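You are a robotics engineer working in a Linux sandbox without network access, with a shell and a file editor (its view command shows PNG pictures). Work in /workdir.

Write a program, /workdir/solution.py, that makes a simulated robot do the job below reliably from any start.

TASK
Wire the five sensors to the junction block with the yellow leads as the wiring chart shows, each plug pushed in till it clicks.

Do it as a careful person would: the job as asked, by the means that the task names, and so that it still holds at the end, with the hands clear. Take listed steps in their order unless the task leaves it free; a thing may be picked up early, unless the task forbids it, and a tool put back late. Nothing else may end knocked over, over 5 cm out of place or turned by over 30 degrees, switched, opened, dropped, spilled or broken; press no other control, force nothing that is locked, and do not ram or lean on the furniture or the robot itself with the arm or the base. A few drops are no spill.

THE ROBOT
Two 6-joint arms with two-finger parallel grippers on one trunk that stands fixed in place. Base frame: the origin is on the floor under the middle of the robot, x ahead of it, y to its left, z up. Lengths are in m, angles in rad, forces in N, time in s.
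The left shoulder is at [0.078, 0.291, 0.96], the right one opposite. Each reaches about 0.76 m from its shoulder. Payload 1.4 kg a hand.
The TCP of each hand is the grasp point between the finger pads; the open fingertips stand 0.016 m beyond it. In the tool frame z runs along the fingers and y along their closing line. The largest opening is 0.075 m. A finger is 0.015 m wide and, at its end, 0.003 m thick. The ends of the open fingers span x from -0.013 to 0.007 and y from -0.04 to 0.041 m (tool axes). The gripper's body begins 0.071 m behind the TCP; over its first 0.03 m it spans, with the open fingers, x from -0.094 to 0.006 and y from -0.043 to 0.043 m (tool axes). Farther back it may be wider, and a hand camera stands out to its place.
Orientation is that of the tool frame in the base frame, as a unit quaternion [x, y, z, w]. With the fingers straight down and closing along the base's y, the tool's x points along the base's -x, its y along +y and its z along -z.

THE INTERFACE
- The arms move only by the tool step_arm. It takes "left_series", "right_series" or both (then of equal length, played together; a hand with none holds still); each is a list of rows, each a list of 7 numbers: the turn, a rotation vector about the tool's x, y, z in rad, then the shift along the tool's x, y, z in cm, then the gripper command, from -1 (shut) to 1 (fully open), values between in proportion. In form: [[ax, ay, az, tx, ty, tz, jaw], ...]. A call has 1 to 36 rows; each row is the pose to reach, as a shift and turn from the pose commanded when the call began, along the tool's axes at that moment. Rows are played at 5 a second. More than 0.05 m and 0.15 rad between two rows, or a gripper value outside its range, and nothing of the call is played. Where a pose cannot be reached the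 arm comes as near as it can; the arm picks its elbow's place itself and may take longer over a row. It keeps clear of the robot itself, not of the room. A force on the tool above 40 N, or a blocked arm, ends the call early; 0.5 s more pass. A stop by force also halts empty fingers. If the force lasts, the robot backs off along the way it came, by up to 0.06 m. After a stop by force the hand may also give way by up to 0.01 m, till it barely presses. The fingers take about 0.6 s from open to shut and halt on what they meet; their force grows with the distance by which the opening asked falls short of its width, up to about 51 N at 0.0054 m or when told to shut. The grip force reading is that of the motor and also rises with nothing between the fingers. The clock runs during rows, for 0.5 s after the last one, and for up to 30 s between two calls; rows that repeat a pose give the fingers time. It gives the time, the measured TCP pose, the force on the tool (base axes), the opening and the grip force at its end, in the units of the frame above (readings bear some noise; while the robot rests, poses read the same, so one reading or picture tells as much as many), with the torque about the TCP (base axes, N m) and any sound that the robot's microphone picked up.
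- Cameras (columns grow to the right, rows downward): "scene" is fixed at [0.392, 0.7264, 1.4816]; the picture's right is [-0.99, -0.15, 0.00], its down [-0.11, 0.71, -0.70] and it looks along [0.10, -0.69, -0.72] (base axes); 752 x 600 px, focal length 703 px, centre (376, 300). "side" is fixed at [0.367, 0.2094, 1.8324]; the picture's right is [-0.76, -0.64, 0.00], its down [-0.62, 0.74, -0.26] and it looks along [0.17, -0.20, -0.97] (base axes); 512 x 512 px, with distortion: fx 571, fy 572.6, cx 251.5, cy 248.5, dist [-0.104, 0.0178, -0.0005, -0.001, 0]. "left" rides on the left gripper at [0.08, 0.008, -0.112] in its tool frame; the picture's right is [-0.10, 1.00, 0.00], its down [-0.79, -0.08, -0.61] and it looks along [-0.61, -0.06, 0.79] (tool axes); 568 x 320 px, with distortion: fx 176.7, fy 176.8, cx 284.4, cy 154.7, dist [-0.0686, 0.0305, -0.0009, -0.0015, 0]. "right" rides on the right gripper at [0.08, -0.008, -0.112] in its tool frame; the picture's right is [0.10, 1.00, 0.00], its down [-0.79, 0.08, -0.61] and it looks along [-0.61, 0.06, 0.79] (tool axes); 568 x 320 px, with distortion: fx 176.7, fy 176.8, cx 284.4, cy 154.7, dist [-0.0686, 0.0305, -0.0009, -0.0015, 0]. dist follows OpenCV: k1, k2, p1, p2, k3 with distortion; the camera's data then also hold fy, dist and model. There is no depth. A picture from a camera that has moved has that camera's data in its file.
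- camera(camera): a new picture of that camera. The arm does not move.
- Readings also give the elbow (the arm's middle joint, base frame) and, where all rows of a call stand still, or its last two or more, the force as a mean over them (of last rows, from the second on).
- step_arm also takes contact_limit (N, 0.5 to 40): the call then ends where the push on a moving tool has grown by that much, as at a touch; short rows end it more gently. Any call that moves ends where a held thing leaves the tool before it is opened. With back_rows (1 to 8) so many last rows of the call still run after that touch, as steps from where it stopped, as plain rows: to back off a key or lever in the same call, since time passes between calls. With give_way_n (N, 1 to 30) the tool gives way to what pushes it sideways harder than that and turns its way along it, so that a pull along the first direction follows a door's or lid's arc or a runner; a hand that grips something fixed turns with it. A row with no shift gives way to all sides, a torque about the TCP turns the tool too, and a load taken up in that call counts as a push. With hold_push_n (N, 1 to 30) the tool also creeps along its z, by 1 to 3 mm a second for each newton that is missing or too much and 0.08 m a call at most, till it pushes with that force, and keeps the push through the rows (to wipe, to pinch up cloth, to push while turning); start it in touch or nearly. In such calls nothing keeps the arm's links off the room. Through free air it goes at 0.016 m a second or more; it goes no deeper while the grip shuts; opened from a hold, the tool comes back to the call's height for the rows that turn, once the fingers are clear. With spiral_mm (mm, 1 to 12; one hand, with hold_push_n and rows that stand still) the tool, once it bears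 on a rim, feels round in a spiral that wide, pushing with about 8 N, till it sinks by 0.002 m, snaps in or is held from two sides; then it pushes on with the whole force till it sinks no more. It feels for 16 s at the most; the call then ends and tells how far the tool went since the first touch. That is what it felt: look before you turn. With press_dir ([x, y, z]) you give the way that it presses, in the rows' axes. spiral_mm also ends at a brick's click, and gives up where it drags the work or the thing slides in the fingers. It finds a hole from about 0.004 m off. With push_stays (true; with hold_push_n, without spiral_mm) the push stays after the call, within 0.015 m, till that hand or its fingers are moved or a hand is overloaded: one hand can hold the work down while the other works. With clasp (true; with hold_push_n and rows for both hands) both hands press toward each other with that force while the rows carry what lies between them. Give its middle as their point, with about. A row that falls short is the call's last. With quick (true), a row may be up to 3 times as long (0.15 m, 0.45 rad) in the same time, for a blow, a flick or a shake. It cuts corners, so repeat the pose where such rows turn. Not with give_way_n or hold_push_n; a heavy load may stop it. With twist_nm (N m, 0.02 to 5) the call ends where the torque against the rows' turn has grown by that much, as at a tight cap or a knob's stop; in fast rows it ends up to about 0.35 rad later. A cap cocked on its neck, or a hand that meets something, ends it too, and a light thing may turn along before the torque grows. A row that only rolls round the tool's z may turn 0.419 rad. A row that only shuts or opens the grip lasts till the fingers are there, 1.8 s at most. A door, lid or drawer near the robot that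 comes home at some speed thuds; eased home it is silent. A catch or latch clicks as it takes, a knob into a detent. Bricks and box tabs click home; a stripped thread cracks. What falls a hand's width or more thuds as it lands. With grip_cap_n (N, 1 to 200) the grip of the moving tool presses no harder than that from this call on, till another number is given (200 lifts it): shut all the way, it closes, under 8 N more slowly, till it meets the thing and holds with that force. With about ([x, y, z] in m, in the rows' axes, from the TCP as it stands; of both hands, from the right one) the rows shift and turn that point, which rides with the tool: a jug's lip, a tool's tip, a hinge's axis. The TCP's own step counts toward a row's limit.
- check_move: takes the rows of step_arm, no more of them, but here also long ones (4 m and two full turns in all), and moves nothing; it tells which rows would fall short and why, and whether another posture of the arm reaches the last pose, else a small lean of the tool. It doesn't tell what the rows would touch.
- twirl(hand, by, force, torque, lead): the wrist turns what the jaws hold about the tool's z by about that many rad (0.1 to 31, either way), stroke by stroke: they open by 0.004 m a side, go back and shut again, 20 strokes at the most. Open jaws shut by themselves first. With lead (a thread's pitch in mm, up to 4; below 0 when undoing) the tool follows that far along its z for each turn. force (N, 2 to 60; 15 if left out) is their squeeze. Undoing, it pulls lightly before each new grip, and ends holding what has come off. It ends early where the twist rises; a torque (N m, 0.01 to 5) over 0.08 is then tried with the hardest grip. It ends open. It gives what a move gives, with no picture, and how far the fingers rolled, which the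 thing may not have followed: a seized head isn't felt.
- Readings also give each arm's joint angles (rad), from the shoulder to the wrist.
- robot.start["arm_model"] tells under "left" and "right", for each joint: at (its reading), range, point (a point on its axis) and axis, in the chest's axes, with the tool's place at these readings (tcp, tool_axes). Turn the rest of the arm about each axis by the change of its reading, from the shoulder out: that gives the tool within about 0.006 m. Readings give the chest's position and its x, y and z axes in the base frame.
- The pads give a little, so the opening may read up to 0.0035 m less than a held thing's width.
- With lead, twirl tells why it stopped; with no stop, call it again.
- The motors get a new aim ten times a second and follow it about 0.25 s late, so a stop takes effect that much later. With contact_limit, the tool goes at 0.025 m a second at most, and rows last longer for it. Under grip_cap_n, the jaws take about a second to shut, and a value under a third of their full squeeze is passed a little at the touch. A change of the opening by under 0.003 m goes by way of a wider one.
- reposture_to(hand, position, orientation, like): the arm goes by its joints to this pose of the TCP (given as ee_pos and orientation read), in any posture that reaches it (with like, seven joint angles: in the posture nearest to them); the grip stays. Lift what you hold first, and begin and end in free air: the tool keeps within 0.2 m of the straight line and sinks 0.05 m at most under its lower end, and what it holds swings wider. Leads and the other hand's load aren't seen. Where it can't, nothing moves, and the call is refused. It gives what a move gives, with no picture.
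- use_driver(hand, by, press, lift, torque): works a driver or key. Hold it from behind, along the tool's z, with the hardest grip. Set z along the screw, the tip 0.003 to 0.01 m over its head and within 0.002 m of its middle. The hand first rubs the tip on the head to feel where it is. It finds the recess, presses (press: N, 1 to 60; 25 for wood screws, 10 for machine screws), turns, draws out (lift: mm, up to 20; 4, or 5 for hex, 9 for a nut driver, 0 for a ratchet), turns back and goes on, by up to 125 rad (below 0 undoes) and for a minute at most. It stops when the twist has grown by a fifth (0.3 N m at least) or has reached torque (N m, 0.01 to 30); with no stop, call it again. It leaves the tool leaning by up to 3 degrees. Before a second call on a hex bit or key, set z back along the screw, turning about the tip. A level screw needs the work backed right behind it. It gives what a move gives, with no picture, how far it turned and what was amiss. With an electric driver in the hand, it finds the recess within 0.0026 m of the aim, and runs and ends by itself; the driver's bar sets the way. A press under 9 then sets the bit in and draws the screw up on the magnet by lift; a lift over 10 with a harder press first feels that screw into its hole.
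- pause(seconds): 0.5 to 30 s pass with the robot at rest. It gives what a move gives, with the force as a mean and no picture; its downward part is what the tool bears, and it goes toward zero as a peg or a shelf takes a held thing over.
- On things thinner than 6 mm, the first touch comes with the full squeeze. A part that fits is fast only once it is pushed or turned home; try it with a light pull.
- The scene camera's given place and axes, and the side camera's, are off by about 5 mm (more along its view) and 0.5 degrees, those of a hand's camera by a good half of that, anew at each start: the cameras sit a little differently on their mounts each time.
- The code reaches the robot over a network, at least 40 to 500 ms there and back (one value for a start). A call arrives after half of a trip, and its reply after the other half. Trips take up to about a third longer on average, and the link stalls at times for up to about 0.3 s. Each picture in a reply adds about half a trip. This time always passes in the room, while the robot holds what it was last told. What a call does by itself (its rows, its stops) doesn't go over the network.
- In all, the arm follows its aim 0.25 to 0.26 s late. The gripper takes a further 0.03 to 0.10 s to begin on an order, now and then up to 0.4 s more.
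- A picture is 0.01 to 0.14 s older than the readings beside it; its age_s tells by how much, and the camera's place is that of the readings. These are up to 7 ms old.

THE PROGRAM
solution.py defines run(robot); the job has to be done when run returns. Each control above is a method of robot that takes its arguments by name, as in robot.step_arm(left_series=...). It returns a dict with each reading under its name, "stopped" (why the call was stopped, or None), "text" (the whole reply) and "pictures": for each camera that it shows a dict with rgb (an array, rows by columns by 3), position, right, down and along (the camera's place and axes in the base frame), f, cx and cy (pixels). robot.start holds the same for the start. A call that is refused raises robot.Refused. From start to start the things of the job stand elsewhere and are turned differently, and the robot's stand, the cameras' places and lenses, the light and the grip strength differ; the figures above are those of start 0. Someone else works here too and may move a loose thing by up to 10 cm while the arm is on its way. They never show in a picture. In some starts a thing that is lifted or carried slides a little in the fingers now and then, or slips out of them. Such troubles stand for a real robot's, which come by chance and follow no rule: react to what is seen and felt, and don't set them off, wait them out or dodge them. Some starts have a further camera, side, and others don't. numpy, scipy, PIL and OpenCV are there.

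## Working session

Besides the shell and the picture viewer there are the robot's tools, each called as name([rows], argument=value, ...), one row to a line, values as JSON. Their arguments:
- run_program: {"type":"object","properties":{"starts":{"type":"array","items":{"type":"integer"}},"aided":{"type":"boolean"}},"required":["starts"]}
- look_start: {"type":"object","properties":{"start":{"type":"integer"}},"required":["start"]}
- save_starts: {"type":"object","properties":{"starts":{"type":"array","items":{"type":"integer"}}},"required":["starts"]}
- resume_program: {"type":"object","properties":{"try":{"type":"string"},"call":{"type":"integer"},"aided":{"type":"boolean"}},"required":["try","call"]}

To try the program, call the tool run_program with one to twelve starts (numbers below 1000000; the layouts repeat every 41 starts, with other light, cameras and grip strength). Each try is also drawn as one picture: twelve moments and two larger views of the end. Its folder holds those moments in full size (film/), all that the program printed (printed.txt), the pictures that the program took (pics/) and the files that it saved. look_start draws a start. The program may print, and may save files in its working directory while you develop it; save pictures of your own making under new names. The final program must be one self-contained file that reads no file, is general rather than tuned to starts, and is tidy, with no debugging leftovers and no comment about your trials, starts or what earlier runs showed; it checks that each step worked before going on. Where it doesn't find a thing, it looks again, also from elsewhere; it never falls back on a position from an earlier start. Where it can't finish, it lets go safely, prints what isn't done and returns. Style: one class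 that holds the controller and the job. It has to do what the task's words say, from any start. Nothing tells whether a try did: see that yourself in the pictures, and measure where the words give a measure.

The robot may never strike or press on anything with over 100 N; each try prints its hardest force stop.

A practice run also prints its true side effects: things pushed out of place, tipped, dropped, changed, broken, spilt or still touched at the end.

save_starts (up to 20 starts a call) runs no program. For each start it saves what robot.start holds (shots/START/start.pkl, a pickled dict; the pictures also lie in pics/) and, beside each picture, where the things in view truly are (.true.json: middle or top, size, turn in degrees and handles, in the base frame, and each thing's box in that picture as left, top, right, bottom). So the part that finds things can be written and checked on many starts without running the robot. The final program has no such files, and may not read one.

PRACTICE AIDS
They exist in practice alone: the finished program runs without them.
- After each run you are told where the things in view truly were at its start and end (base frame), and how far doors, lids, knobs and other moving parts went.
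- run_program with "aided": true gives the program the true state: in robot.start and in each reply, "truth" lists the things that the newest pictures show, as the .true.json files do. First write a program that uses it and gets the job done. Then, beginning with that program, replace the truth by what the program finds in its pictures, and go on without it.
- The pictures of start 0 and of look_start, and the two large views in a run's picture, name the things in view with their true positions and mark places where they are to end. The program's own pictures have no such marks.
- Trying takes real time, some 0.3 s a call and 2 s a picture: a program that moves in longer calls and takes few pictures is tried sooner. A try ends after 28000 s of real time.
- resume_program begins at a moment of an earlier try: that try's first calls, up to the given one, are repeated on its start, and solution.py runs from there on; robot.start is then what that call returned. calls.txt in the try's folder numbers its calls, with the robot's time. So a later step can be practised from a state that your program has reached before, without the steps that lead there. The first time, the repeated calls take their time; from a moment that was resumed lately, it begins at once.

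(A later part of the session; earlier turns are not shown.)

```bash
cd /workdir && wc -l src/*.py && cat build.sh final.sh && cat dev/sol_job.py dev/exp_free2.py && ls runs | tail -20
```

```text
  190 src/00_head.py
   95 src/10_kin.py
   73 src/15_clear.py
  146 src/20_move.py
  238 src/30_plate.py
   74 src/35_chart.py
  155 src/40_plug.py
   68 src/45_held.py
  289 src/50_hand.py
  141 src/60_survey.py
  390 src/70_job.py
 1859 total
#!/bin/bash
cd /workdir && cat src/[0-9]*.py > dev/wiring.py
#!/bin/bash
# the self-contained program
cd /workdir && cat src/[0-9]*.py | grep -v -E '#DEV$|view.support = ' > final.py
python -m pyflakes final.py 2>/dev/null; awk 'length>100{print FILENAME": "FNR" too long"}' final.py; grep -n -E 'self\.(p|report|err)\(|truth|at_mouth' final.py; python -c "import final"; wc -l final.py
import sys; sys.path.insert(0,'/workdir/dev')
from lab import *
def job(w):
    if w.plate is None: w.work()
    else: w.wire()
    w.p('END',sorted(w.seated))
run=guarded(job)
import sys; sys.path.insert(0,'/workdir/dev')
from lab import *
def job(w):
    w.prepare(); w.survey(w.inspect(),False)
    plug=next(e for e in w.layout.ends if e.real and w.snagged(e)); w.snag=w.snagged(plug)
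    for t in range(6):
        w.free(plug,1,t); vs=w.inspect(); w.follow_chart(vs)
        if not w.snag: break
        w.survey(vs,False); plug=min((e for e in w.layout.ends if e.real),key=lambda e:distance(e.waist,plug.waist))
run=guarded(job)
028_start15
028_start16
028_start17
028_start18
028_start2
028_start4
028_start8
029_start15
029_start19
029_start4
030_start15
030_start19
030_start4
031_start101
031_start15
031_start4
031_start45
031_start56
031_start60
031_start97
```

```bash
cd /workdir && cat src/70_job.py | head -520
```

```text
    # ----------------------------------------------------------------------- the job

    def calibrate(self, hand, views, aside):
        """Look at the plate from three poses; True if the arm's errors have become known."""
        side = HANDS[hand]
        out = max(0.0, 0.33 - self.plate[0, 3])
        for place, z, x in (((out, (aside + 0.02) * side, 0.14), (0.3, 0, -1), (-1, 0, 0)),
                            ((out / 2, aside * side, 0.09), (0.3, 0.1 * side, -1), (0, side, 0)),
                            ((out, aside * side, 0.12), (0.7, -0.3 * side, -1), (-1, 0, 0))):
            self.travel(hand, pose(axes(z, x), apply(self.plate, place)), 0.1)
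            views.append(self.look(hand))
            self.p('calibrate', hand, views[-1].fixed, np.round(views[-1].support))  #DEV
        self.stretch(hand)
        done = sum(view.fixed for view in views) >= 2 and self.fix_fingers(views)
        self.park(hand)
        return done

    def stretch(self, hand):
        """Look at the plate's far end, which shows how the arm sags at full stretch."""
        foot = self.links[hand].foot
        out = unit((apply(self.plate, [0, -0.3 * HANDS[hand], 0]) - foot) * [1, 1, 0])
        place = (foot + 0.68 * out) * [1, 1, 0] + (self.plate[2, 3] + 0.08) * UP
        self.travel(hand, pose(axes(0.5 * out - UP, -out), place), 0.1)
        self.look(hand)
        self.p('stretch', hand, self.log[-1]['view']['fixed'], np.round(self.log[-1]['view']['support']))  #DEV

    def look_ahead(self, hand):
        """A view from a hand held high before the robot."""
        self.play(hand, [np.array([0, -0.1, 0.15, 0.9, 0, 0])] * 2)
        view = self.look(hand, fix=False)
        self.park(hand)
        return view

    def prepare(self):
        """Find the plate, calibrate the arms and cameras on it and read the chart.

        Gives what could not be found, or None.
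        """
        start = {name: self.view_of(name, picture)
                 for name, picture in self.robot.start["pictures"].items()}
        views = {hand: [start[hand]] for hand in HANDS}
        for hand in HANDS:
            self.relax(hand)
            self.park(hand)
            views[hand].append(self.look(hand, fix=False))
        fixed = [self.look(name) for name in ("scene", "side") if name in start]
        if not any(map(self.find_plate, itertools.chain(fixed, map(self.look_ahead, HANDS)))):
            return "the junction block"
        for view in fixed:
            found = self.register(view, np.diag([0.008, 0.008, 0.012] + [0.012] * 3) ** 2)
            if found:
                view.pose = self.cameras[view.name] = view.pose @ nudge(found[0])
                self.empty[view.name] = self.above_sockets(view)
        if not all(any(self.calibrate(hand, views[hand], aside) for aside in (0.14, 0.2, 0.1))
                   for hand in HANDS):
            return "the block and the fingertips in the hands' cameras"
        views = fixed + [view for hand in HANDS for view in views[hand] if view.fixed]
        if self.read_chart(views) or self.read_chart(
                views + [view for hand in HANDS for view in self.look_from(hand, 0.8, [0.1])]):
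            return None
        return "the wiring chart"

    def open_spots(self, plug, height):
        """Spots on the table beside the plate that a plug's lead is long enough for."""
        spots = apply(self.plate, [(x, y, TABLE_Z * MM + height) for x in (0.085, 0.11, 0.14, 0.17)
                                   for y in np.arange(-0.38, 0.43, 0.04)])
        return spots[distance(spots, plug.other) < LEAD * (0.88 if plug.tied else 1.2)]

    def plan_place(self, hand, style, plug, socket):
        """A clear place where a hand can lay a plug so that it can be taken to its socket."""
        plain = self.styles("plug")[0]
        style = Record(**{**vars(style), "lean": 0, "yaw": np.pi * round(style.yaw / np.pi),
                          "tilt": np.clip(style.tilt, -0.5, 0.4)})
        places = [Record(waist=spot, way=turn(angle * UP) @ self.plate[:3, 0])
                  for spot in self.open_spots(plug, PLUG_RADIUS)
                  for angle in np.radians(np.arange(75, 286, 15))]
        held = self.grip_pose(places[0], plain)[1]
        able = [other for other in HANDS if self.plan_pivot(other, held, socket)]
        for place, clutter in zip(places, self.clutter(self.layout.views, places)):
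            place.goal = self.grip_pose(place, style)[0]
            tangle = self.tangle(place.goal) + self.tangle(self.grip_pose(place, plain)[0])
            place.cost = (4 * distance(place.waist, plug.waist) + 10 * clutter + 0.4 * tangle
                          - 0.3 * place.way @ (plug.way + unit(place.waist - plug.other)))
        best = None
        for place in sorted(places, key=lambda place: place.cost):
            if best and best.cost < place.cost:
                break
            if able and self.room(hand, place.goal) > 0.004:
                grips = [self.grip_pose(Record(waist=place.waist, way=turn(a * UP) @ place.way),
                                        plain)[0] for a in (0.3, -0.3)]
                room = max(min(self.room(other, grip) for grip in grips) for other in able)
                place.cost += 60 * max(0.005 - room, 0)
                best = place if not best or place.cost < best.cost else best
        return best

    def remote(self, plug, pushed=0.0):
        """Whether a plug, if its cable pushed it on by so much, lies too far out for a grip."""
        if not plug or plug.socket is not None:
            return False
        plug = Record(waist=plug.waist + pushed * plug.way, way=plug.way)
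        square = [style for style in self.styles("shift") if abs(np.sin(style.yaw)) < 0.3]
        return self.on_plate(plug.waist)[0] > 0.15 and not any(
            self.plan_grip(hand, plug, square) for hand in HANDS)

    def tow(self, hand, far):
        """Raise a held plug high over the plate, so that its lead draws its far end in."""
        foot = self.links[hand].foot
        for y in np.linspace(far.waist[1], foot[1], 20):
            place = np.array([max(self.plate[0, 3] - 0.08, 0.3), y, self.table + 0.42])
            out = unit((place - foot) * [1, 1, 0])
            goal = pose(axes(out - 0.8 * UP, -out), place)
            if self.room(hand, goal) > 0.005:
                self.p('tow', self.on_plate(far.waist), self.on_plate(place))  #DEV
                self.travel(hand, goal)
                self.look('scene', tag='tow')  #DEV
                return

    def plug_in(self, plug, socket, tries):
        """Take a lying plug to its socket. None if there is no way to, else whether it clicked."""
        options = []
        for hand in HANDS:
            style = self.plan_grip(hand, plug, self.styles("plug"))
            plan = style and self.plan_pivot(hand, self.grip_pose(plug, style)[1], socket)
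            if plan:
                across = max(0, -HANDS[hand] * self.mouth(socket)[1])
                options.append((style.cost + plan.cost + 3 * across, hand, style))
        if not options or (tries < 6 and self.remote(plug.mate)):
            return None
        _, hand, style = sorted(options)[tries // 4 % len(options)]
        self.p('PLUG', socket, self.on_plate(plug.waist), plug.way, (hand, style.yaw, style.tilt, style.lean))  #DEV
        held = self.pick(hand, plug, style)
        if not held:
            return False
        self.report(hand, held, 'lifted')  #DEV
        held, height = self.see_held([self.look(hand)], held), 0.02
        self.report(hand, held, 'seen')  #DEV
        plan = self.plan_pivot(hand, held, socket)
        self.p('pivot plan', plan and (int(plan.wall), plan.azimuth, plan.angle))  #DEV
        if plan and held.match > 0.14 and abs(distance(held.tip, held.pinch) - GRIP) < 0.006:
            self.lift(hand, plug)
            upright, height = self.pivot(hand, held, plan), CRUISE
            held = upright or self.turned(held, plan.angle)
            if upright and self.seat(hand, upright, socket):
                self.seated.add(socket)
                self.let_go(hand)
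                self.wall_misses /= 2
                plug.waist, plug.checked = self.mouth(socket), False
                return True
            self.wall_misses[plan.wall] += 1
        place = self.plan_place(hand, style, plug, socket) or Record(
            waist=plug.waist, goal=self.grip_pose(plug, style)[0])
        self.p('ASIDE', self.on_plate(place.waist), self.opening(hand))  #DEV
        self.lay_down(hand, held, place.goal, height)
        plug.waist, plug.checked = place.waist, False
        return False

    def lift(self, hand, plug):
        """Lift a plug toward its lead's other end, so that this stays where it is."""
        slack = 0.1 * ramp(distance(plug.waist, plug.other), 0.3, 0.45)
        self.travel(hand, shifted(self.tool(hand), 0.14 * UP + slack * unit(plug.other - plug.waist)),
                    -np.inf)

    def shift(self, plug, socket, tries):
        """Take a plug to a better place. None if there is no way to, else whether it was done."""
        styles = {hand: self.plan_grip(hand, plug, self.styles("shift", tries)) for hand in HANDS}
        for hand in sorted((hand for hand in HANDS if styles[hand]), key=lambda h: styles[h].cost):
            place = self.plan_place(hand, styles[hand], plug, socket)
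            if place:
                self.p('SHIFT', self.on_plate(plug.waist), hand, styles[hand], self.on_plate(place.waist), place.way)  #DEV
                held = self.pick(hand, plug, styles[hand])
                if held and self.remote(plug.mate):
                    self.tow(hand, plug.mate)
                    self.travel(hand, shifted(place.goal, 0.2 * UP))
                if held:
                    self.lay_down(hand, held, place.goal, 0.02)
                    plug.waist, plug.checked = place.waist, False
                return bool(held)
        return None

    def plan_drag(self, hand, plug, spot, styles):
        """The pose to which to pull a spot of a plug's cable, so that it follows into the open."""
        places = []
        for waist in self.open_spots(plug, CABLE_RADIUS):
            way = unit((plug.waist - waist) * [1, 1, 0])
            pull = distance(plug.waist, waist) - spot.length
            end = self.on_plate(waist + spot.length * way)
            if pull > 0.03:
                places.append(Record(waist=waist, way=way, cost=abs(end[0] - 0.11) + 0.25 * pull))
        for place in sorted(places, key=lambda place: place.cost)[:12]:
            style = self.plan_grip(hand, place, styles)
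            if style:
                return self.grip_pose(place, style)[0]
        return None

    def drag(self, plug, _, tries):
        """Pull a plug out by its cable. None if there is no way to, else whether it was done."""
        line = plug.line.points
        spots = [Record(waist=line[k], way=unit(line[k - 1] - line[k + 1]),
                        length=distance(line[k], plug.waist), missed=0)
                 for k in range(2 + tries % 3, len(line) - 1, 3)]
        if plug.line.cost > 14:
            return None
        costs = self.clutter(self.layout.views, spots) + [2 * spot.length for spot in spots]
        for index, hand in itertools.product(np.argsort(costs), HANDS):
            style = self.plan_grip(hand, spots[index], self.styles("cable"))
            goal = style and self.plan_drag(hand, plug, spots[index], [
                other for other in self.styles("cable") if abs(other.yaw - style.yaw) < 1.6])
            if goal is not None:
                self.p('DRAG', self.on_plate(plug.waist), hand, style, self.on_plate(spots[index].waist), self.on_plate(goal[:3, 3]))  #DEV
                held = self.pick_cable(hand, spots[index], style)
                if held:
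                    self.lay_down(hand, held, goal, -0.01)
                    plug.checked = False
                return bool(held)
        return None

    def corner(self, side, chart=None):
        """The chart's left (-1) or right (1) front corner, and the level ways out from it."""
        chart = self.chart if chart is None else chart
        return Record(place=apply(chart, [side * CARD[0, 3], 0, 0]), aside=side * chart[:3, 0],
                      ahead=unit(chart[:3, 2] * [1, 1, 0]))

    def snagged(self, plug):
        """The side on which a plug's cable runs into the chart's foot, or nearly so; else 0."""
        near, far = apply(np.linalg.inv(self.chart), [plug.waist, plug.other])
        side = np.sign(near[0])
        if plug.tied or not side * far[0] < CARD[0, 3] < side * near[0]:
            return 0
        return side * (np.interp(CARD[0, 3], (side * far[0], side * near[0]),
                                 (far[2], near[2])) < 0.014)

    def plan_stop(self, hand, corner):
        """The pose in which shut fingers touch the chart by its corner, or None."""
        spot = corner.place - 0.02 * corner.aside - 0.007 * corner.ahead + 0.013 * UP
        out = unit((spot - self.links[hand].foot) * [1, 1, 0])
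        for pitch, roll in itertools.product((0.7, 0.6, 0.5, 0.4, 0.9), (0, 1, -1, 1.57, -1.57)):
            fingers = out * np.cos(pitch) - UP * np.sin(pitch)
            rotation = turn(roll * fingers) @ axes(fingers, -out)
            tool = pose(rotation, spot - rotation @ (FINGER_APEX * [1, 0, 1]))
            front = max(-apply(np.linalg.inv(self.chart), spot)[2], 0) + 0.03
            if (self.margin(hand, self.posture(hand, tool)) > 0.05
                    and self.room(hand, shifted(tool, front * self.chart[:3, 2])) > 0.003):
                return tool
        return None

    def plan_pull(self, hand, held, ends, stop):
        """How to turn a hand that takes a plug from one end of a line to the other, past a stop."""
        centres, radii = self.hand_balls(AJAR)
        way, options = unit((ends[1] - ends[0]) * [1, 1, 0]), []
        for yaw, lean, tilt in itertools.product(np.linspace(-0.8, 0.8, 5), np.linspace(-0.6, 0.6, 5),
                                                 (0, -0.3, -0.6)):
            heading = turn(yaw * UP) @ way
            rotation = turn(lean * heading) @ axes(heading * np.sin(tilt) - UP * np.cos(tilt), heading)
            tools = [pose(rotation, end - rotation @ held.pinch) for end in ends]
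            apart = (distance(apply(tools[0], centres)[:, None], apply(stop, centres))
                     - radii - radii[:, None]).min()
            room = min(apart - 0.04, *(self.room(hand, tool) - 0.005 for tool in tools))
            options.append((2 * abs(yaw) + abs(lean) - tilt - 100 * min(room, 0), tools))
        self.p('plan pull', round(min(o[0] for o in options), 2))  #DEV
        return min(options, key=lambda option: option[0])[1]

    def draw_out(self, hand, other, held, length):
        """Draw a held plug's cable round the chart's corner; True once it is clear of the chart.

        If a short pull moves the chart, the other hand's fingertips stop it.
        """
        corner = self.corner(self.snag)
        before, way = corner.place, unit(corner.ahead + 0.45 * corner.aside + 0.6 * UP)
        for forward in np.arange(0.03, 0.14, 0.02):
            corner.place = before + (forward - 0.02) * corner.ahead
            stop = self.plan_stop(other, corner)
            if stop is not None:
                break
        ends = before + forward * corner.ahead + np.outer([length, length + 0.15], way)
        first, last = self.plan_pull(hand, held, ends, self.tool(other) if stop is None else stop)
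        self.glide(hand, first, 0.008)
        self.follow_chart([self.look(name) for name in self.cameras])
        corner = self.corner(self.snag)
        stop = self.plan_stop(other, corner)
        self.p('test pull', forward, distance(corner.place, before), stop is not None)  #DEV
        if distance(corner.place, before) < 0.01 or stop is None:
            return distance(corner.place, before) < 0.01 and self.holds_plug(hand)
        self.jaw[other], beside = 0, shifted(stop, 0.04 * corner.ahead - 0.15 * corner.aside)
        if (self.travel(other, beside) and self.glide(other, shifted(stop, 0.025 * corner.ahead))
                and self.glide(other, stop, 0.005)):
            self.glide(hand, last, 0.004)
        clear = distance(self.tool(hand)[:3, 3], last[:3, 3]) < 0.02 and self.holds_plug(hand)
        self.p('drawn', clear, self.err(hand, last)[0], self.force(hand), self.opening(hand)); self.look('scene', tag='drawn')  #DEV
        if not clear:
            self.glide(hand, first, 0.008)
        self.glide(other, beside)
        self.park(other)
        self.follow_chart([self.look(name) for name in self.cameras])
        return clear

    def free(self, plug, socket, tries):
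        """Free a lead from the chart's foot. None if there is no way to, else whether it got on."""
        hand, other = sorted(HANDS, key=lambda hand: HANDS[hand] * self.snag)
        styles = [style for style in self.styles("shift", tries) if abs(style.yaw) < 1.5]
        style = self.plan_grip(hand, plug, styles)
        self.p('FREE', self.on_plate(plug.waist), hand, style)  #DEV
        held = style and self.pick(hand, plug, style)
        if not held:
            return style and False
        length, place = distance(self.corner(self.snag).place, plug.waist), None
        if (style.cost < 0.7 or tries > 3) and self.draw_out(hand, other, held, length):
            self.snag, place = 0, self.plan_place(hand, style, plug, socket)
        if not place:
            corner = self.corner(-HANDS[hand])
            way = unit(corner.ahead + max(1, 12 * length) * corner.aside)
            place = Record(waist=corner.place + (length + 0.01) * way + 0.0025 * UP, way=way)
            place.goal = self.grip_pose(place, self.plan_grip(hand, place, styles) or style)[0]
        self.lay_down(hand, held, place.goal, -0.01)
        plug.waist, plug.checked = place.waist, False
        return True

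    def next_plugs(self):
        """The plugs that may go in next, each with its socket.

        A begun lead is finished first. The inner sensors and the leads nearest to the block come
        before the others, which the loops of the finished leads then leave in the open.
        """
        plugs = [end for end in self.layout.ends if end.real and end.socket is None]
        if any(end.socket is not None for end in self.layout.ends) or not plugs:
            return [(plug, self.wiring[plug.mate.socket]) for plug in plugs if plug.tied]
        sensor = min(set(SENSORS) - self.seated, key=lambda s: abs(SOCKETS[s, 1]))
        first = min(plugs, key=lambda plug: (not plug.mate) + np.sum(
            np.abs(self.on_plate([plug.waist, plug.other])) @ [1, 0.25, 0]))
        lead = sorted(filter(None, (first, first.mate)),
                      key=lambda plug: plug.waist[1] * SOCKETS[sensor, 1])
        return sorted(zip(lead, (self.wiring[sensor], sensor)), key=lambda end: self.remote(end[0]))

    def advance(self, tries, failures):
        """Do one step toward the next click; True if it worked. Failures bring other steps first."""
        plugs = self.next_plugs()[::-1 if failures // 6 % 2 else 1]
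        steps = [(self.shift, end) for end in plugs[1:] if tries < 6
                 and self.remote(end[0], pushed=0.12) and not self.remote(end[0])]
        self.snag = self.snag or max((self.snagged(plug) for plug, _ in plugs), key=abs, default=0)
        if self.snag and len(plugs) == 2 and tries < 10:
            steps.insert(0, (self.free, min(plugs, key=lambda end: self.snag * end[0].waist[1])))
        first = (None, None, self.shift, self.drag)[failures % 4]
        order = sorted((self.plug_in, self.shift, self.drag), key=lambda step: step != first)
        for step, (plug, socket) in steps + [(step, end) for end in plugs for step in order]:
            done = step(plug, socket, tries)
            if done is not None:
                return done
        return False

    def wire(self):
        """Plug in lead after lead, for as long as that makes headway."""
        tries = failures = most = 0
        views = self.inspect()
        while tries < 24 and len(self.seated) < len(SOCKETS):
            self.survey(views, closely=failures > 1)
            failures = 0 if self.layout and self.advance(tries, failures) else failures + 1
            views = self.inspect()
            tries = 0 if len(self.seated) > most else tries + 1
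            most = max(most, len(self.seated))

    def withdraw(self):
        """Put down what the hands still hold, and park them."""
        for hand in HANDS:
            if self.plate is not None and not self.parked(hand):
                self.relax(hand)
                if self.jaw[hand] <= PINCH:
                    tool = self.tool(hand)
                    self.glide(hand, shifted(tool, (self.table + 0.02 - tool[2, 3]) * UP),
                               contact_limit=15)
                self.let_go(hand)
            self.park(hand)

    def work(self):
        """Do the job, and say what is left of it."""
        try:
            missing = self.prepare()
            if missing:
                print(f"Could not make out {missing}.")
            else:
                self.wire()
        except self.robot.Refused as refusal:
            print(f"The robot refused a move: {refusal}")
            with contextlib.suppress(self.robot.Refused):
                self.withdraw()
        left = [name for socket, name in enumerate(NAMES) if socket not in self.seated]
        print(f"Not plugged in: {', '.join(left)}." if left else "All five sensors are wired.")


def run(robot):
    Wiring(robot).work()
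```

```bash
cd /workdir && cat src/00_head.py src/10_kin.py src/15_clear.py src/20_move.py
```

```text
"""Wire five sensors to the junction block as the wiring chart shows."""
import contextlib
import functools
import itertools
from types import SimpleNamespace as Record

import cv2
import numpy as np
from scipy.optimize import least_squares, linear_sum_assignment
from scipy.spatial.transform import Rotation

HANDS = {"left": 1, "right": -1}
UP = np.array([0.0, 0.0, 1.0])
MM = 0.001

COLOURS = {"blue": (35, 90, 195), "red": (195, 35, 40), "purple": (135, 70, 185),
           "orange": (240, 120, 30), "green": (35, 135, 65), "yellow": (215, 205, 35),
           "white": (235, 235, 235), "dark": (50, 50, 53), "steel": (160, 165, 170),
           "wood": (175, 145, 105)}
YELLOW, WHITE, DARK, STEEL, WOOD = range(5, 10)

# The mounting plate in mm, from the mouth of the middle port: x away from the labels, y along it.
# The sensors bear stripes of the first five colours. WALLS are spots on the far faces.
PORT_Y = (84, 42, 0, -42, -84)
SENSOR_Y = (305, 235, 165, -185, -275)
SENSOR_X, SENSOR_Z, PLATE_Z, TABLE_Z = 2, 8, -26, -32
SOCKETS = np.array([(0, y, 0) for y in PORT_Y] + [(SENSOR_X, y, SENSOR_Z) for y in SENSOR_Y]) * MM
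PORTS, SENSORS = range(5), range(5, 10)
WALLS = np.array([(22.2, y, -23) for y in PORT_Y] + [(19.7, y, -19) for y in SENSOR_Y]) * MM
NAMES = [f"port {p + 1}" for p in PORTS] + [f"the {c} sensor" for c in list(COLOURS)[:YELLOW]]

# The chart in mm, from the middle of its foot: x to the right, y up the leaning card.
CARD, CARD_LEAN = np.array([(-210, 0, -150, 210, 300, 0)]) * MM, np.radians(30)
SQUARE_X, DIGIT_X, ROW_Y = -178, 136, (32, 75, 118, 161, 204)
DIGITS = (((-3, 8), (1, 12), (1, -12)),
          ((-6, 5), (-5, 10), (0, 12), (5, 10), (5, 5), (-5, -9), (-5, -12), (5, -12)),
          ((-6, 7), (-4, 11), (0, 12), (5, 10), (5, 4), (0, 1), (6, -2), (5, -10), (0, -12),
           (-5, -10), (-6, -5)),
          ((3, -12), (3, 12), (0, 12), (-7, -7), (7, -7)),
          ((5, 12), (-5, 12), (-5, 1), (0, 4), (6, 1), (5, -10), (0, -12), (-5, -10), (-6, -6)))

# A plug from its tip back, in mm: where each part begins and ends, its radius and its look.
BLACK, METAL, CABLE = range(3)
PLUG = ((0, 10, 2.2, METAL), (10, 19, 6.3, METAL), (19, 40.5, 5.8, BLACK), (40.5, 51, 3.1, BLACK),
        (51, 59, 2, CABLE))
PLUG_RADIUS, PIN_RADIUS, CABLE_RADIUS, LEAD = 0.0065, 0.0022, 0.002, 0.504
PIN, WAIST, GRIP, TAIL = 0.010, 0.028, 0.033, 0.051

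# The hand in its tool frame.
FINGER_APEX = np.array([0.006, 0.0387, 0.0145])
FINGER = np.array([(7, 0, 15), (-4, 0, 15), (7, 3, 15), (7, 0, -60), (7, 30, -50),
                   (-94, 0, -50)]) * MM
HOOKS = np.array([(0, 0, 0), (-90, 0, -100), (87, 0, -135)]) * MM
AJAR, PINCH, CRUISE = 0.022, 0.0075, 0.16
LIGHT, GENTLE, FIRM = 3, 6, 200

# The trunk and the arms' pedestals as boxes, from the chest.
TRUNK = np.array([(-0.2, -0.44, -0.2, 0.16, 0.44, -0.097), (0, 0.25, -0.2, 0.11, 0.35, 0.04),
                  (0, -0.35, -0.2, 0.11, -0.25, 0.04)])
JOINT_STIFFNESS = np.array([80, 80, 80, 12, 12, 12])
JOINT_LAG = np.array([0.005, 0.012, 0.009, 0.010, 0.009, 0.007])

# What is calibrated for each arm, and the spread expected of it.
BASE, OFFSET, SAG, MOUNT, LOCAL = (slice(0, 3), slice(3, 9), slice(9, 13), slice(13, 19),
                                   slice(19, 25))
SPREAD = np.r_[[0.012] * 3, 0.015, 0.01, 0.015, 0.035, 0.025, 0.05, [0.008] * 4,
               [0.003] * 3, [0.007] * 3, [0.0012] * 3, [0.004] * 3]


def unit(v):
    v = np.asarray(v, float)
    return v / np.maximum(np.linalg.norm(v, axis=-1, keepdims=True), 1e-12)


def distance(a, b):
    return np.linalg.norm(np.subtract(a, b), axis=-1)


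def turn(v):
    return Rotation.from_rotvec(v).as_matrix()


def pose(rotation, position):
    matrix = np.eye(4)
    matrix[:3, :3], matrix[:3, 3] = rotation, position
    return matrix


def axes(z, x):
    """The rotation with this z axis and its x axis nearest to x."""
    z = unit(z)
    x = unit(np.asarray(x, float) - np.dot(x, z) * z)
    return np.column_stack([x, np.cross(z, x), z])


def nudge(v):
    """A pose from a shift and a rotation vector."""
    return pose(turn(v[3:]), v[:3])


def between(a, b):
    """The shift and rotation vector that lead from pose a to pose b, in a's axes."""
    step = np.linalg.inv(a) @ b
    return np.r_[step[:3, 3], Rotation.from_matrix(step[:3, :3]).as_rotvec()]


def apply(matrix, points):
    return np.asarray(points, float) @ matrix[:3, :3].T + matrix[:3, 3]


def shifted(matrix, by):
    return pose(matrix[:3, :3], matrix[:3, 3] + by)


def gap(points, boxes):
    """The distance of each point from each box (low corner, high corner); negative inside."""
    out = np.maximum(boxes[:, :3] - points[:, None], points[:, None] - boxes[:, 3:])
    return np.linalg.norm(np.maximum(out, 0), axis=2) + np.minimum(out.max(2), 0)


def project(view, points, place=None):
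    """Pixels of world points; what lies behind the camera lands far outside the picture."""
    place = view.pose if place is None else place
    local = (np.asarray(points, float) - place[:3, 3]) @ place[:3, :3]
    depth = np.maximum(local[..., 2], 1e-5)
    x, y = np.clip(local[..., 0] / depth, -3, 3), np.clip(local[..., 1] / depth, -3, 3)
    k1, k2, p1, p2, k3 = view.dist
    r = x * x + y * y
    gain = 1 + r * (k1 + r * (k2 + r * k3))
    u = x * gain + 2 * p1 * x * y + p2 * (r + 2 * x * x)
    v = y * gain + p1 * (r + 2 * y * y) + 2 * p2 * x * y
    return np.stack([view.K[0, 0] * u + view.K[0, 2], view.K[1, 1] * v + view.K[1, 2]], -1)


def sight(view, pixels):
    """Unit directions of pixels in the world."""
    pixels = np.asarray(pixels, float)
    flat = cv2.undistortPointsIter(pixels.reshape(-1, 1, 2), view.K, view.dist, None, None,
                                   (3, 30, 1e-8)).reshape(-1, 2)
    rays = np.c_[flat, np.ones(len(flat))] @ view.pose[:3, :3].T
    return unit(rays).reshape(pixels.shape[:-1] + (3,))


def at_height(view, pixels, z):
    rays, eye = sight(view, pixels), view.pose[:3, 3]
    return eye + rays * (z - eye[2]) / np.minimum(rays[..., 2:], -1e-3)


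def sample(image, pixels, outside=0.0):
    """The image at a 2-D array of pixels."""
    pixels = np.clip(pixels, -10, 5000).astype(np.float32)
    return cv2.remap(image, pixels[..., 0], pixels[..., 1], cv2.INTER_LINEAR,
                     borderValue=(outside,) * 4)


def blur(image, sigma):
    return cv2.GaussianBlur(image, (0, 0), sigma)


def ramp(value, low, high):
    return np.clip((value - low) / (high - low), 0, 1)


class Wiring:
    """The controller of both arms and the wiring job."""

    def __init__(self, robot):
        self.robot = robot
        self.reading = dict(robot.start)
        self.links = {hand: self.measure_links(hand) for hand in HANDS}
        self.error = {hand: np.zeros(len(SPREAD)) for hand in HANDS}
        self.doubt = {hand: np.diag(SPREAD ** 2) for hand in HANDS}
        self.aim = {hand: self.joints(hand) for hand in HANDS}
        self.load = {hand: np.zeros(6) for hand in HANDS}
        self.pull = {hand: np.zeros(6) for hand in HANDS}
        self.sounds = []
        self.fixed_at = dict(self.aim)
        self.jaw = {hand: 0.075 for hand in HANDS}
        self.pattern = self.plug_pattern()
        self.plate = None
        self.table = None
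        self.chart = None
        self.chart_home = None
        self.snag = 0
        self.cameras = {}
        self.empty = {}
        self.wiring = {}
        self.seated = set()
        self.wall_misses = np.zeros(len(WALLS))
        self.layout = None

    # ---------------------------------------------------------------- kinematics

    def measure_links(self, hand):
        """Link lengths and joint ranges, from the arm model turned to a square posture."""
        model = self.robot.start["arm_model"][hand]
        square = np.array([0, 0, 0, np.pi / 2, 0, np.pi / 2, 0])
        chain, points, ranges = pose(np.eye(3), self.robot.start["chest position"]), [], []
        for joint, along in zip((0, 1, 3, 4, 5, 6), (2, 1, 1, 1, 2, 0)):
            point = apply(chain, model["point"][joint])
            axis = chain[:3, :3] @ unit(model["axis"][joint])
            rotation = turn(axis * (square[joint] - model["at"][joint]))
            chain = pose(rotation, point - rotation @ point) @ chain
            points.append(point)
            ranges.append(np.sort(np.sign(axis[along]) * (model["range"][joint] - square[joint])))
        ranges[-1] = ranges[-1] + (0.05, -0.05)  # The arm strays near the ends of its last joint.
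        fore, tcp = points[3] - points[2], apply(chain, model["tcp"])
        return Record(foot=np.r_[points[0][:2], points[1][2]], shoulder=(points[1] - points[0])[0],
                      upper=(points[2] - points[1])[2], fore=np.hypot(fore[0], fore[2]),
                      bend=np.arctan2(fore[0], fore[2]), wrist=(points[4] - points[3])[0],
                      tool=np.array([points[5][2] - tcp[2], 0, tcp[0] - points[4][0]]),
                      ranges=np.array(ranges))

    def forward(self, hand, q):
        arm = self.links[hand]
        fore, pitch = q[1] + q[2] + arm.bend, q[1] + q[2] + q[3]
        reach = (arm.shoulder + arm.upper * np.sin(q[1]) + arm.fore * np.sin(fore)
                 + arm.wrist * np.cos(pitch))
        height = arm.upper * np.cos(q[1]) + arm.fore * np.cos(fore) - arm.wrist * np.sin(pitch)
        a, b, c, d, e = turn([[0, 0, q[0]], [0, pitch, 0], [0, 0, q[4]], [q[5], 0, 0],
                              [0, np.pi / 2, 0]])
        rotation = a @ b @ c @ d @ e
        return pose(rotation, arm.foot + a @ [reach, 0, height] + rotation @ arm.tool)

    def inverse(self, hand, tool):
        """Joint angles for a pose; beyond reach the elbow's angle leaves its range."""
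        arm = self.links[hand]
        centre = apply(tool, -arm.tool) - arm.foot
        swing = np.arctan2(centre[1], centre[0])
        m = turn([0, 0, -swing]) @ tool[:3, :3]
        pitch = np.arctan2(-m[2, 2], m[0, 2])
        reach = np.hypot(centre[0], centre[1]) - arm.shoulder - arm.wrist * np.cos(pitch)
        height = centre[2] + arm.wrist * np.sin(pitch)
        cosine = (reach ** 2 + height ** 2 - arm.upper ** 2 - arm.fore ** 2) / (
            2 * arm.upper * arm.fore)
        elbow = np.arccos(max(cosine, -1)) if cosine <= 1 else 1 - cosine
        lean = np.arctan2(reach, height) - np.arctan2(arm.fore * np.sin(elbow),
                                                      arm.upper + arm.fore * np.cos(elbow))
        return np.array([swing, lean, elbow - arm.bend, pitch - lean - elbow + arm.bend,
                         np.arcsin(np.clip(m[1, 2], -1, 1)), np.arctan2(m[1, 0], m[1, 1])])

    def jacobian(self, hand, q, point):
        """How a point of the tool moves with each joint."""
        here = apply(self.forward(hand, q), point)
        return np.array([apply(self.forward(hand, q + 1e-5 * step), point) - here
                         for step in np.eye(6)]).T / 1e-5

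    def margin(self, hand, q):
        """How far (rad) a posture is from the joints' ends and from a straight elbow."""
        arm = self.links[hand]
        return min((q - arm.ranges[:, 0]).min(), (arm.ranges[:, 1] - q).min(),
                   (q[2] + arm.bend - 0.2) / 2)

    def read_pose(self, hand):
        return pose(Rotation.from_quat(self.reading[hand + "_orientation"]).as_matrix(),
                    self.reading[hand + "_ee_pos"])

    def joints(self, hand):
        return self.inverse(hand, self.read_pose(hand))

    @staticmethod
    def joint_error(q, error):
        pitch = q[1] + q[2] + q[3]
        load = [2 * np.sin(q[1]) - 1, np.cos(q[1] + q[2]) - 1, np.cos(pitch),
                np.sin(pitch) * np.sin(q[4])]
        return error[OFFSET] + np.r_[0, error[SAG] * load, 0]

    def kinship(self, hand, q):
        """How much of the error seen at the last camera fix still holds in posture q."""
        return np.exp(-np.linalg.norm(q - self.fixed_at[hand]) / 0.8)

    def tool(self, hand, q=None, error=None):
        """Where the tool truly is when the joints read q."""
        q = self.joints(hand) if q is None else q
        error = self.error[hand] if error is None else error
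        arm = shifted(self.forward(hand, q + self.joint_error(q, error)), error[BASE])
        return arm @ nudge(error[LOCAL] * self.kinship(hand, q))

    def posture(self, hand, tool):
        """The joint readings at which the tool truly has this pose."""
        error = self.error[hand]
        tool = shifted(tool, -error[BASE])
        q = self.inverse(hand, tool) - error[OFFSET]
        tool = tool @ nudge(-error[LOCAL] * self.kinship(hand, q))
        return self.inverse(hand, tool) - self.joint_error(q, error)

    # ----------------------------------------------------------------- clearance

    @staticmethod
    def fittings():
        """The plate, the block and the sensors as boxes in the plate's frame."""
        return np.array([(-55, -340, TABLE_Z, 35, 350, PLATE_Z), (-40, -110, TABLE_Z, 22, 110, 0)]
                        + [(-38, y - 25, TABLE_Z, 20, y + 25, SENSOR_Z) for y in SENSOR_Y]) * MM

    def obstacles(self):
        """The block, the sensors and the seated plugs as boxes in the plate's frame."""
        return np.vstack([self.fittings()[1:]] + [
            np.tile(SOCKETS[s], 2) + np.array([-5, -5, 0, 5, 5, 40]) * MM for s in self.seated])

    def on_plate(self, points):
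        return apply(np.linalg.inv(self.plate), points)

    def ground(self, points):
        """The height of the table or the plate under each of these points."""
        low, high = self.fittings()[0].reshape(2, 3)
        points = self.on_plate(points)
        above_plate = ((points > low) & (points < high))[..., :2].all(-1)
        return self.table + (PLATE_Z - TABLE_Z) * MM * above_plate

    @staticmethod
    def hand_balls(opening):
        """Balls that cover the fingers, the gripper and the camera: centres and radii."""
        balls = [(-44, 0, z, 33) for z in (-120, -150, -180, -205)]
        balls += [(87, 0, -125, 17), (55, 0, -132, 8), (20, 0, -138, 8)]
        for side in (1, -1):
            balls += [(x, 30 * side, -86, 17) for x in (-80, -44, -8)]
            for t in np.linspace(0.1, 1, 6):
                y = side * (opening / MM / 2 + 1.5 + 18 * t)
                balls += [(5 - 3 * t, y, 14 - 60 * t, 2 + 6 * t),
                          (-2 - 84 * t, y, 14 - 68 * t, 2 + 6 * t)]
        balls = np.array(balls) * MM
        return balls[:, :3], balls[:, 3]

    def room(self, hand, tool, push=None, point=None):
        """The hand's clearance (m) in a pose, where 0.1 rad to a joint's end counts as 1 cm."""
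        aim = self.posture(hand, tool)
        if self.margin(hand, aim) < 0:
            return 0.1 * self.margin(hand, aim)
        room = 0.1 * self.margin(hand, aim)
        if push is not None:
            aim = aim + self.strain(hand, aim, push, point)
        centres, radii = self.hand_balls(AJAR)
        balls, chest = apply(tool, centres), self.robot.start["chest position"]
        boxes = [*self.obstacles(), (-1, -1, -1, 1, 1, TABLE_Z * MM - 0.008),
                 (-0.1, -1, -1, 1, -0.5, 0.08)]
        gaps = [gap(self.on_plate(balls), np.array(boxes)), gap(balls - chest, TRUNK),
                gap(apply(self.forward(hand, aim), centres) - chest, TRUNK)]
        if self.chart is not None:
            gaps.append(gap(apply(np.linalg.inv(self.chart), balls), CARD) - 0.012)
        return min(room, 0.1 * self.margin(hand, aim), (np.hstack(gaps).min(1) - radii).min())

    def tangle(self, tool):
        """How many of the hand's fingertips, heel and camera are among the finished leads' loops."""
        loops = [(-0.02, SOCKETS[[s, self.wiring[s]], 1].min() - 0.02, -1,
                  0.12, SOCKETS[[s, self.wiring[s]], 1].max() + 0.02, 0.07)
                 for s in self.seated if self.wiring[s] in self.seated]
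        gaps = gap(self.on_plate(apply(tool, HOOKS)), np.reshape(loops, (-1, 6)))
        return ramp(gaps.min(1, initial=1), 0.05, 0).sum()

    def nearest_posture(self, hand, tool):
        """A posture within the joints' ranges that has the tool at or near this pose."""
        arm = self.links[hand]
        for _ in range(30):
            q = self.posture(hand, tool)
            if q[2] + arm.bend > 0.3:
                break
            tool = shifted(tool, 0.005 * unit((arm.foot - tool[:3, 3]) * [1, 1, 0]))
        return np.clip(q, arm.ranges[:, 0] + 0.03, arm.ranges[:, 1] - 0.03)

    # -------------------------------------------------------------------- motion

    def note(self, reply):
        self.reading = reply
        self.sounds += str(reply.get("heard", "")).replace(",", " ").split()
        return reply

    def force(self, hand):
        return np.array(self.reading.get(hand + "_mean force",
                                         self.reading[hand + "_contact_force"]))

    def rows(self, hand, origin, postures):
        origin = self.forward(hand, origin)
        moves = [between(origin, self.forward(hand, q)) for q in postures]
        return {hand + "_series": [np.r_[m[3:], 100 * m[:3], self.jaw[hand] / 0.0375 - 1].tolist()
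                                   for m in moves]}

    def relax(self, hand):
        """Command the arm to be where it is, so that its command is known again."""
        here = self.read_pose(hand)
        self.aim[hand] = self.joints(hand)
        self.load[hand] = self.pull[hand] = np.zeros(6)
        for away in (0, 0.005, 0.015):
            goal = shifted(here, [away, 0, away])
            try:
                self.note(self.robot.reposture_to(
                    hand=hand, position=goal[:3, 3].tolist(),
                    orientation=Rotation.from_matrix(goal[:3, :3]).as_quat().tolist(),
                    like=list(self.reading[hand + "_joint angles"])))
            except self.robot.Refused:
                continue
            self.aim[hand] = self.inverse(hand, goal)
            return

    def play(self, hand, postures, **options):
        """Command these postures in turn, in steps short enough; True if all were played."""
        path = [self.aim[hand]]
        for goal in postures:
            start = path[-1]
            for count in itertools.count(1):
                steps = [start + (goal - start) * k / count for k in range(count + 1)]
                tools = [self.forward(hand, q) for q in steps]
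                moves = np.array([between(a, b) for a, b in zip(tools, tools[1:])])
                if (np.linalg.norm(moves.reshape(-1, 2, 3), axis=2) < (0.04, 0.14)).all():
                    break
            path += steps[1:]
        for first in range(0, len(path) - 1, 36):
            part = path[first:first + 37]
            reply = self.note(self.robot.step_arm(**self.rows(hand, part[0], part[1:]), **options))
            self.aim[hand] = part[-1]
            if reply["stopped"] or "out of reach" in reply["text"]:
                self.relax(hand)
                return False
        return True

    def set_jaw(self, hand, opening, rows=2, **options):
        self.jaw[hand] = opening
        return self.play(hand, [self.aim[hand]] * rows, **options)

    @staticmethod
    def lag(q):
        """How far each joint trails its command through friction."""
        return JOINT_LAG * [1, 0.55 + 1.1 * max(np.sin(q[1]), 0), 1, 1, 1, 1]

    def strain(self, hand, q, push, point):
        """How far the commands must lead the soft joints for a point of the tool to push so."""
        return self.jacobian(hand, q, point).T @ push / JOINT_STIFFNESS

    def glide(self, hand, goal, step=0.02, push=(0, 0, 0), point=(0, 0, 0), urge=2.0, **options):
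        """Take the tool along a straight line, at its end pushing with a point of it.

        Each joint's command leads by its friction; a joint that fell short before leads by more,
        up to urge times as much.
        """
        q = self.joints(hand)
        start = self.tool(hand)
        move = between(start, goal)
        before = self.load[hand]
        after = self.pull[hand] + self.strain(hand, self.posture(hand, goal), push, point)
        count = int(np.ceil(max(np.linalg.norm(move[:3]) / step, np.linalg.norm(move[3:]) / 0.1,
                                np.abs(after - before).max() / 0.015, 1)))
        lead, path = self.aim[hand] - q - before, []
        for k in range(1, count + 1):
            ahead = self.posture(hand, start @ nudge(move * k / count))
            way, lag = np.sign(ahead - q), self.lag(ahead)
            share = ramp(np.abs(ahead - q) * count, 0.0005, 0.002)
            lead = np.clip(lead + share * (way * np.maximum(way * lead, 0.7 * lag) - lead),
                           -urge * lag, urge * lag)
            path.append(ahead + lead + before + (after - before) * k / count)
            q = ahead
        self.load[hand] = after
        return self.play(hand, path + path[-1:], **options)

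    def settle(self, hand, goal, point, within, tries=4):
        """Close in on a pose until a point of the tool is within these x, y, z bounds of it.

        With a plug in the hand, what the joints trail by beyond their friction is the pull of
        its cable, and is made up for.
        """
        for _ in range(tries):
            if (np.abs(apply(goal, point) - apply(self.tool(hand), point)) < within).all():
                break
            if self.holds_plug(hand):
                lag = self.lag(self.joints(hand))
                lead = self.aim[hand] - self.joints(hand) - self.load[hand]
                pull = self.pull[hand] + lead - np.clip(lead, -1.5 * lag, 1.5 * lag)
                self.load[hand] = self.pull[hand] = np.clip(pull, -7 * lag, 7 * lag)
            self.glide(hand, goal, 0.008)

    def route(self, hand, goal, height):
        """Postures up to this height over the plate, across, and down."""
        first, last = self.joints(hand), self.nearest_posture(hand, goal)
        if self.parked(hand):
            first[0] = 0.6 * HANDS[hand]
        ends = np.array([self.tool(hand, first)[:3, 3], goal[:3, 3]])
        tops = np.c_[ends[:, :2], np.maximum(ends[:, 2], self.plate[2, 3] + height)]
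        count = int(max(np.linalg.norm(tops[1] - tops[0]) / 0.035,
                        np.abs(last - first).max() / 0.12)) + 2
        rise, fall = ((tops - ends)[:, 2] / 0.035 + 2).astype(int)
        stations = [(0, p) for p in np.linspace(ends[0], tops[0], rise)[1:-1]]
        stations += zip(np.linspace(0, 1, count), np.linspace(*tops, count))
        stations += [(1, p) for p in np.linspace(tops[1], ends[1], fall)[1:-1]]
        path = []
        for share, place in stations:
            rotation = self.tool(hand, first + share * (last - first))[:3, :3]
            path.append(self.nearest_posture(hand, pose(rotation, place)))
        return path + [last]

    def travel(self, hand, goal, height=CRUISE):
        path = self.route(hand, goal, height)
        self.load[hand] = self.pull[hand] = np.zeros(6)
        return self.play(hand, path + path[-1:])

    def parked(self, hand):
        return HANDS[hand] * self.joints(hand)[0] > 1.5

    def park(self, hand):
        """Swing an arm out to its side, clear of the other arm and of the cameras' views."""
        if self.parked(hand):
            return
        ahead, aside = (np.array([HANDS[hand] * swing, -0.1, 0.15, 1.35, 0, 0])
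                        for swing in (0.6, 1.75))
        path = [ahead] if self.plate is None else self.route(hand, self.tool(hand, ahead), 0.2)
        self.load[hand] = self.pull[hand] = np.zeros(6)
        self.play(hand, path + [aside])
```

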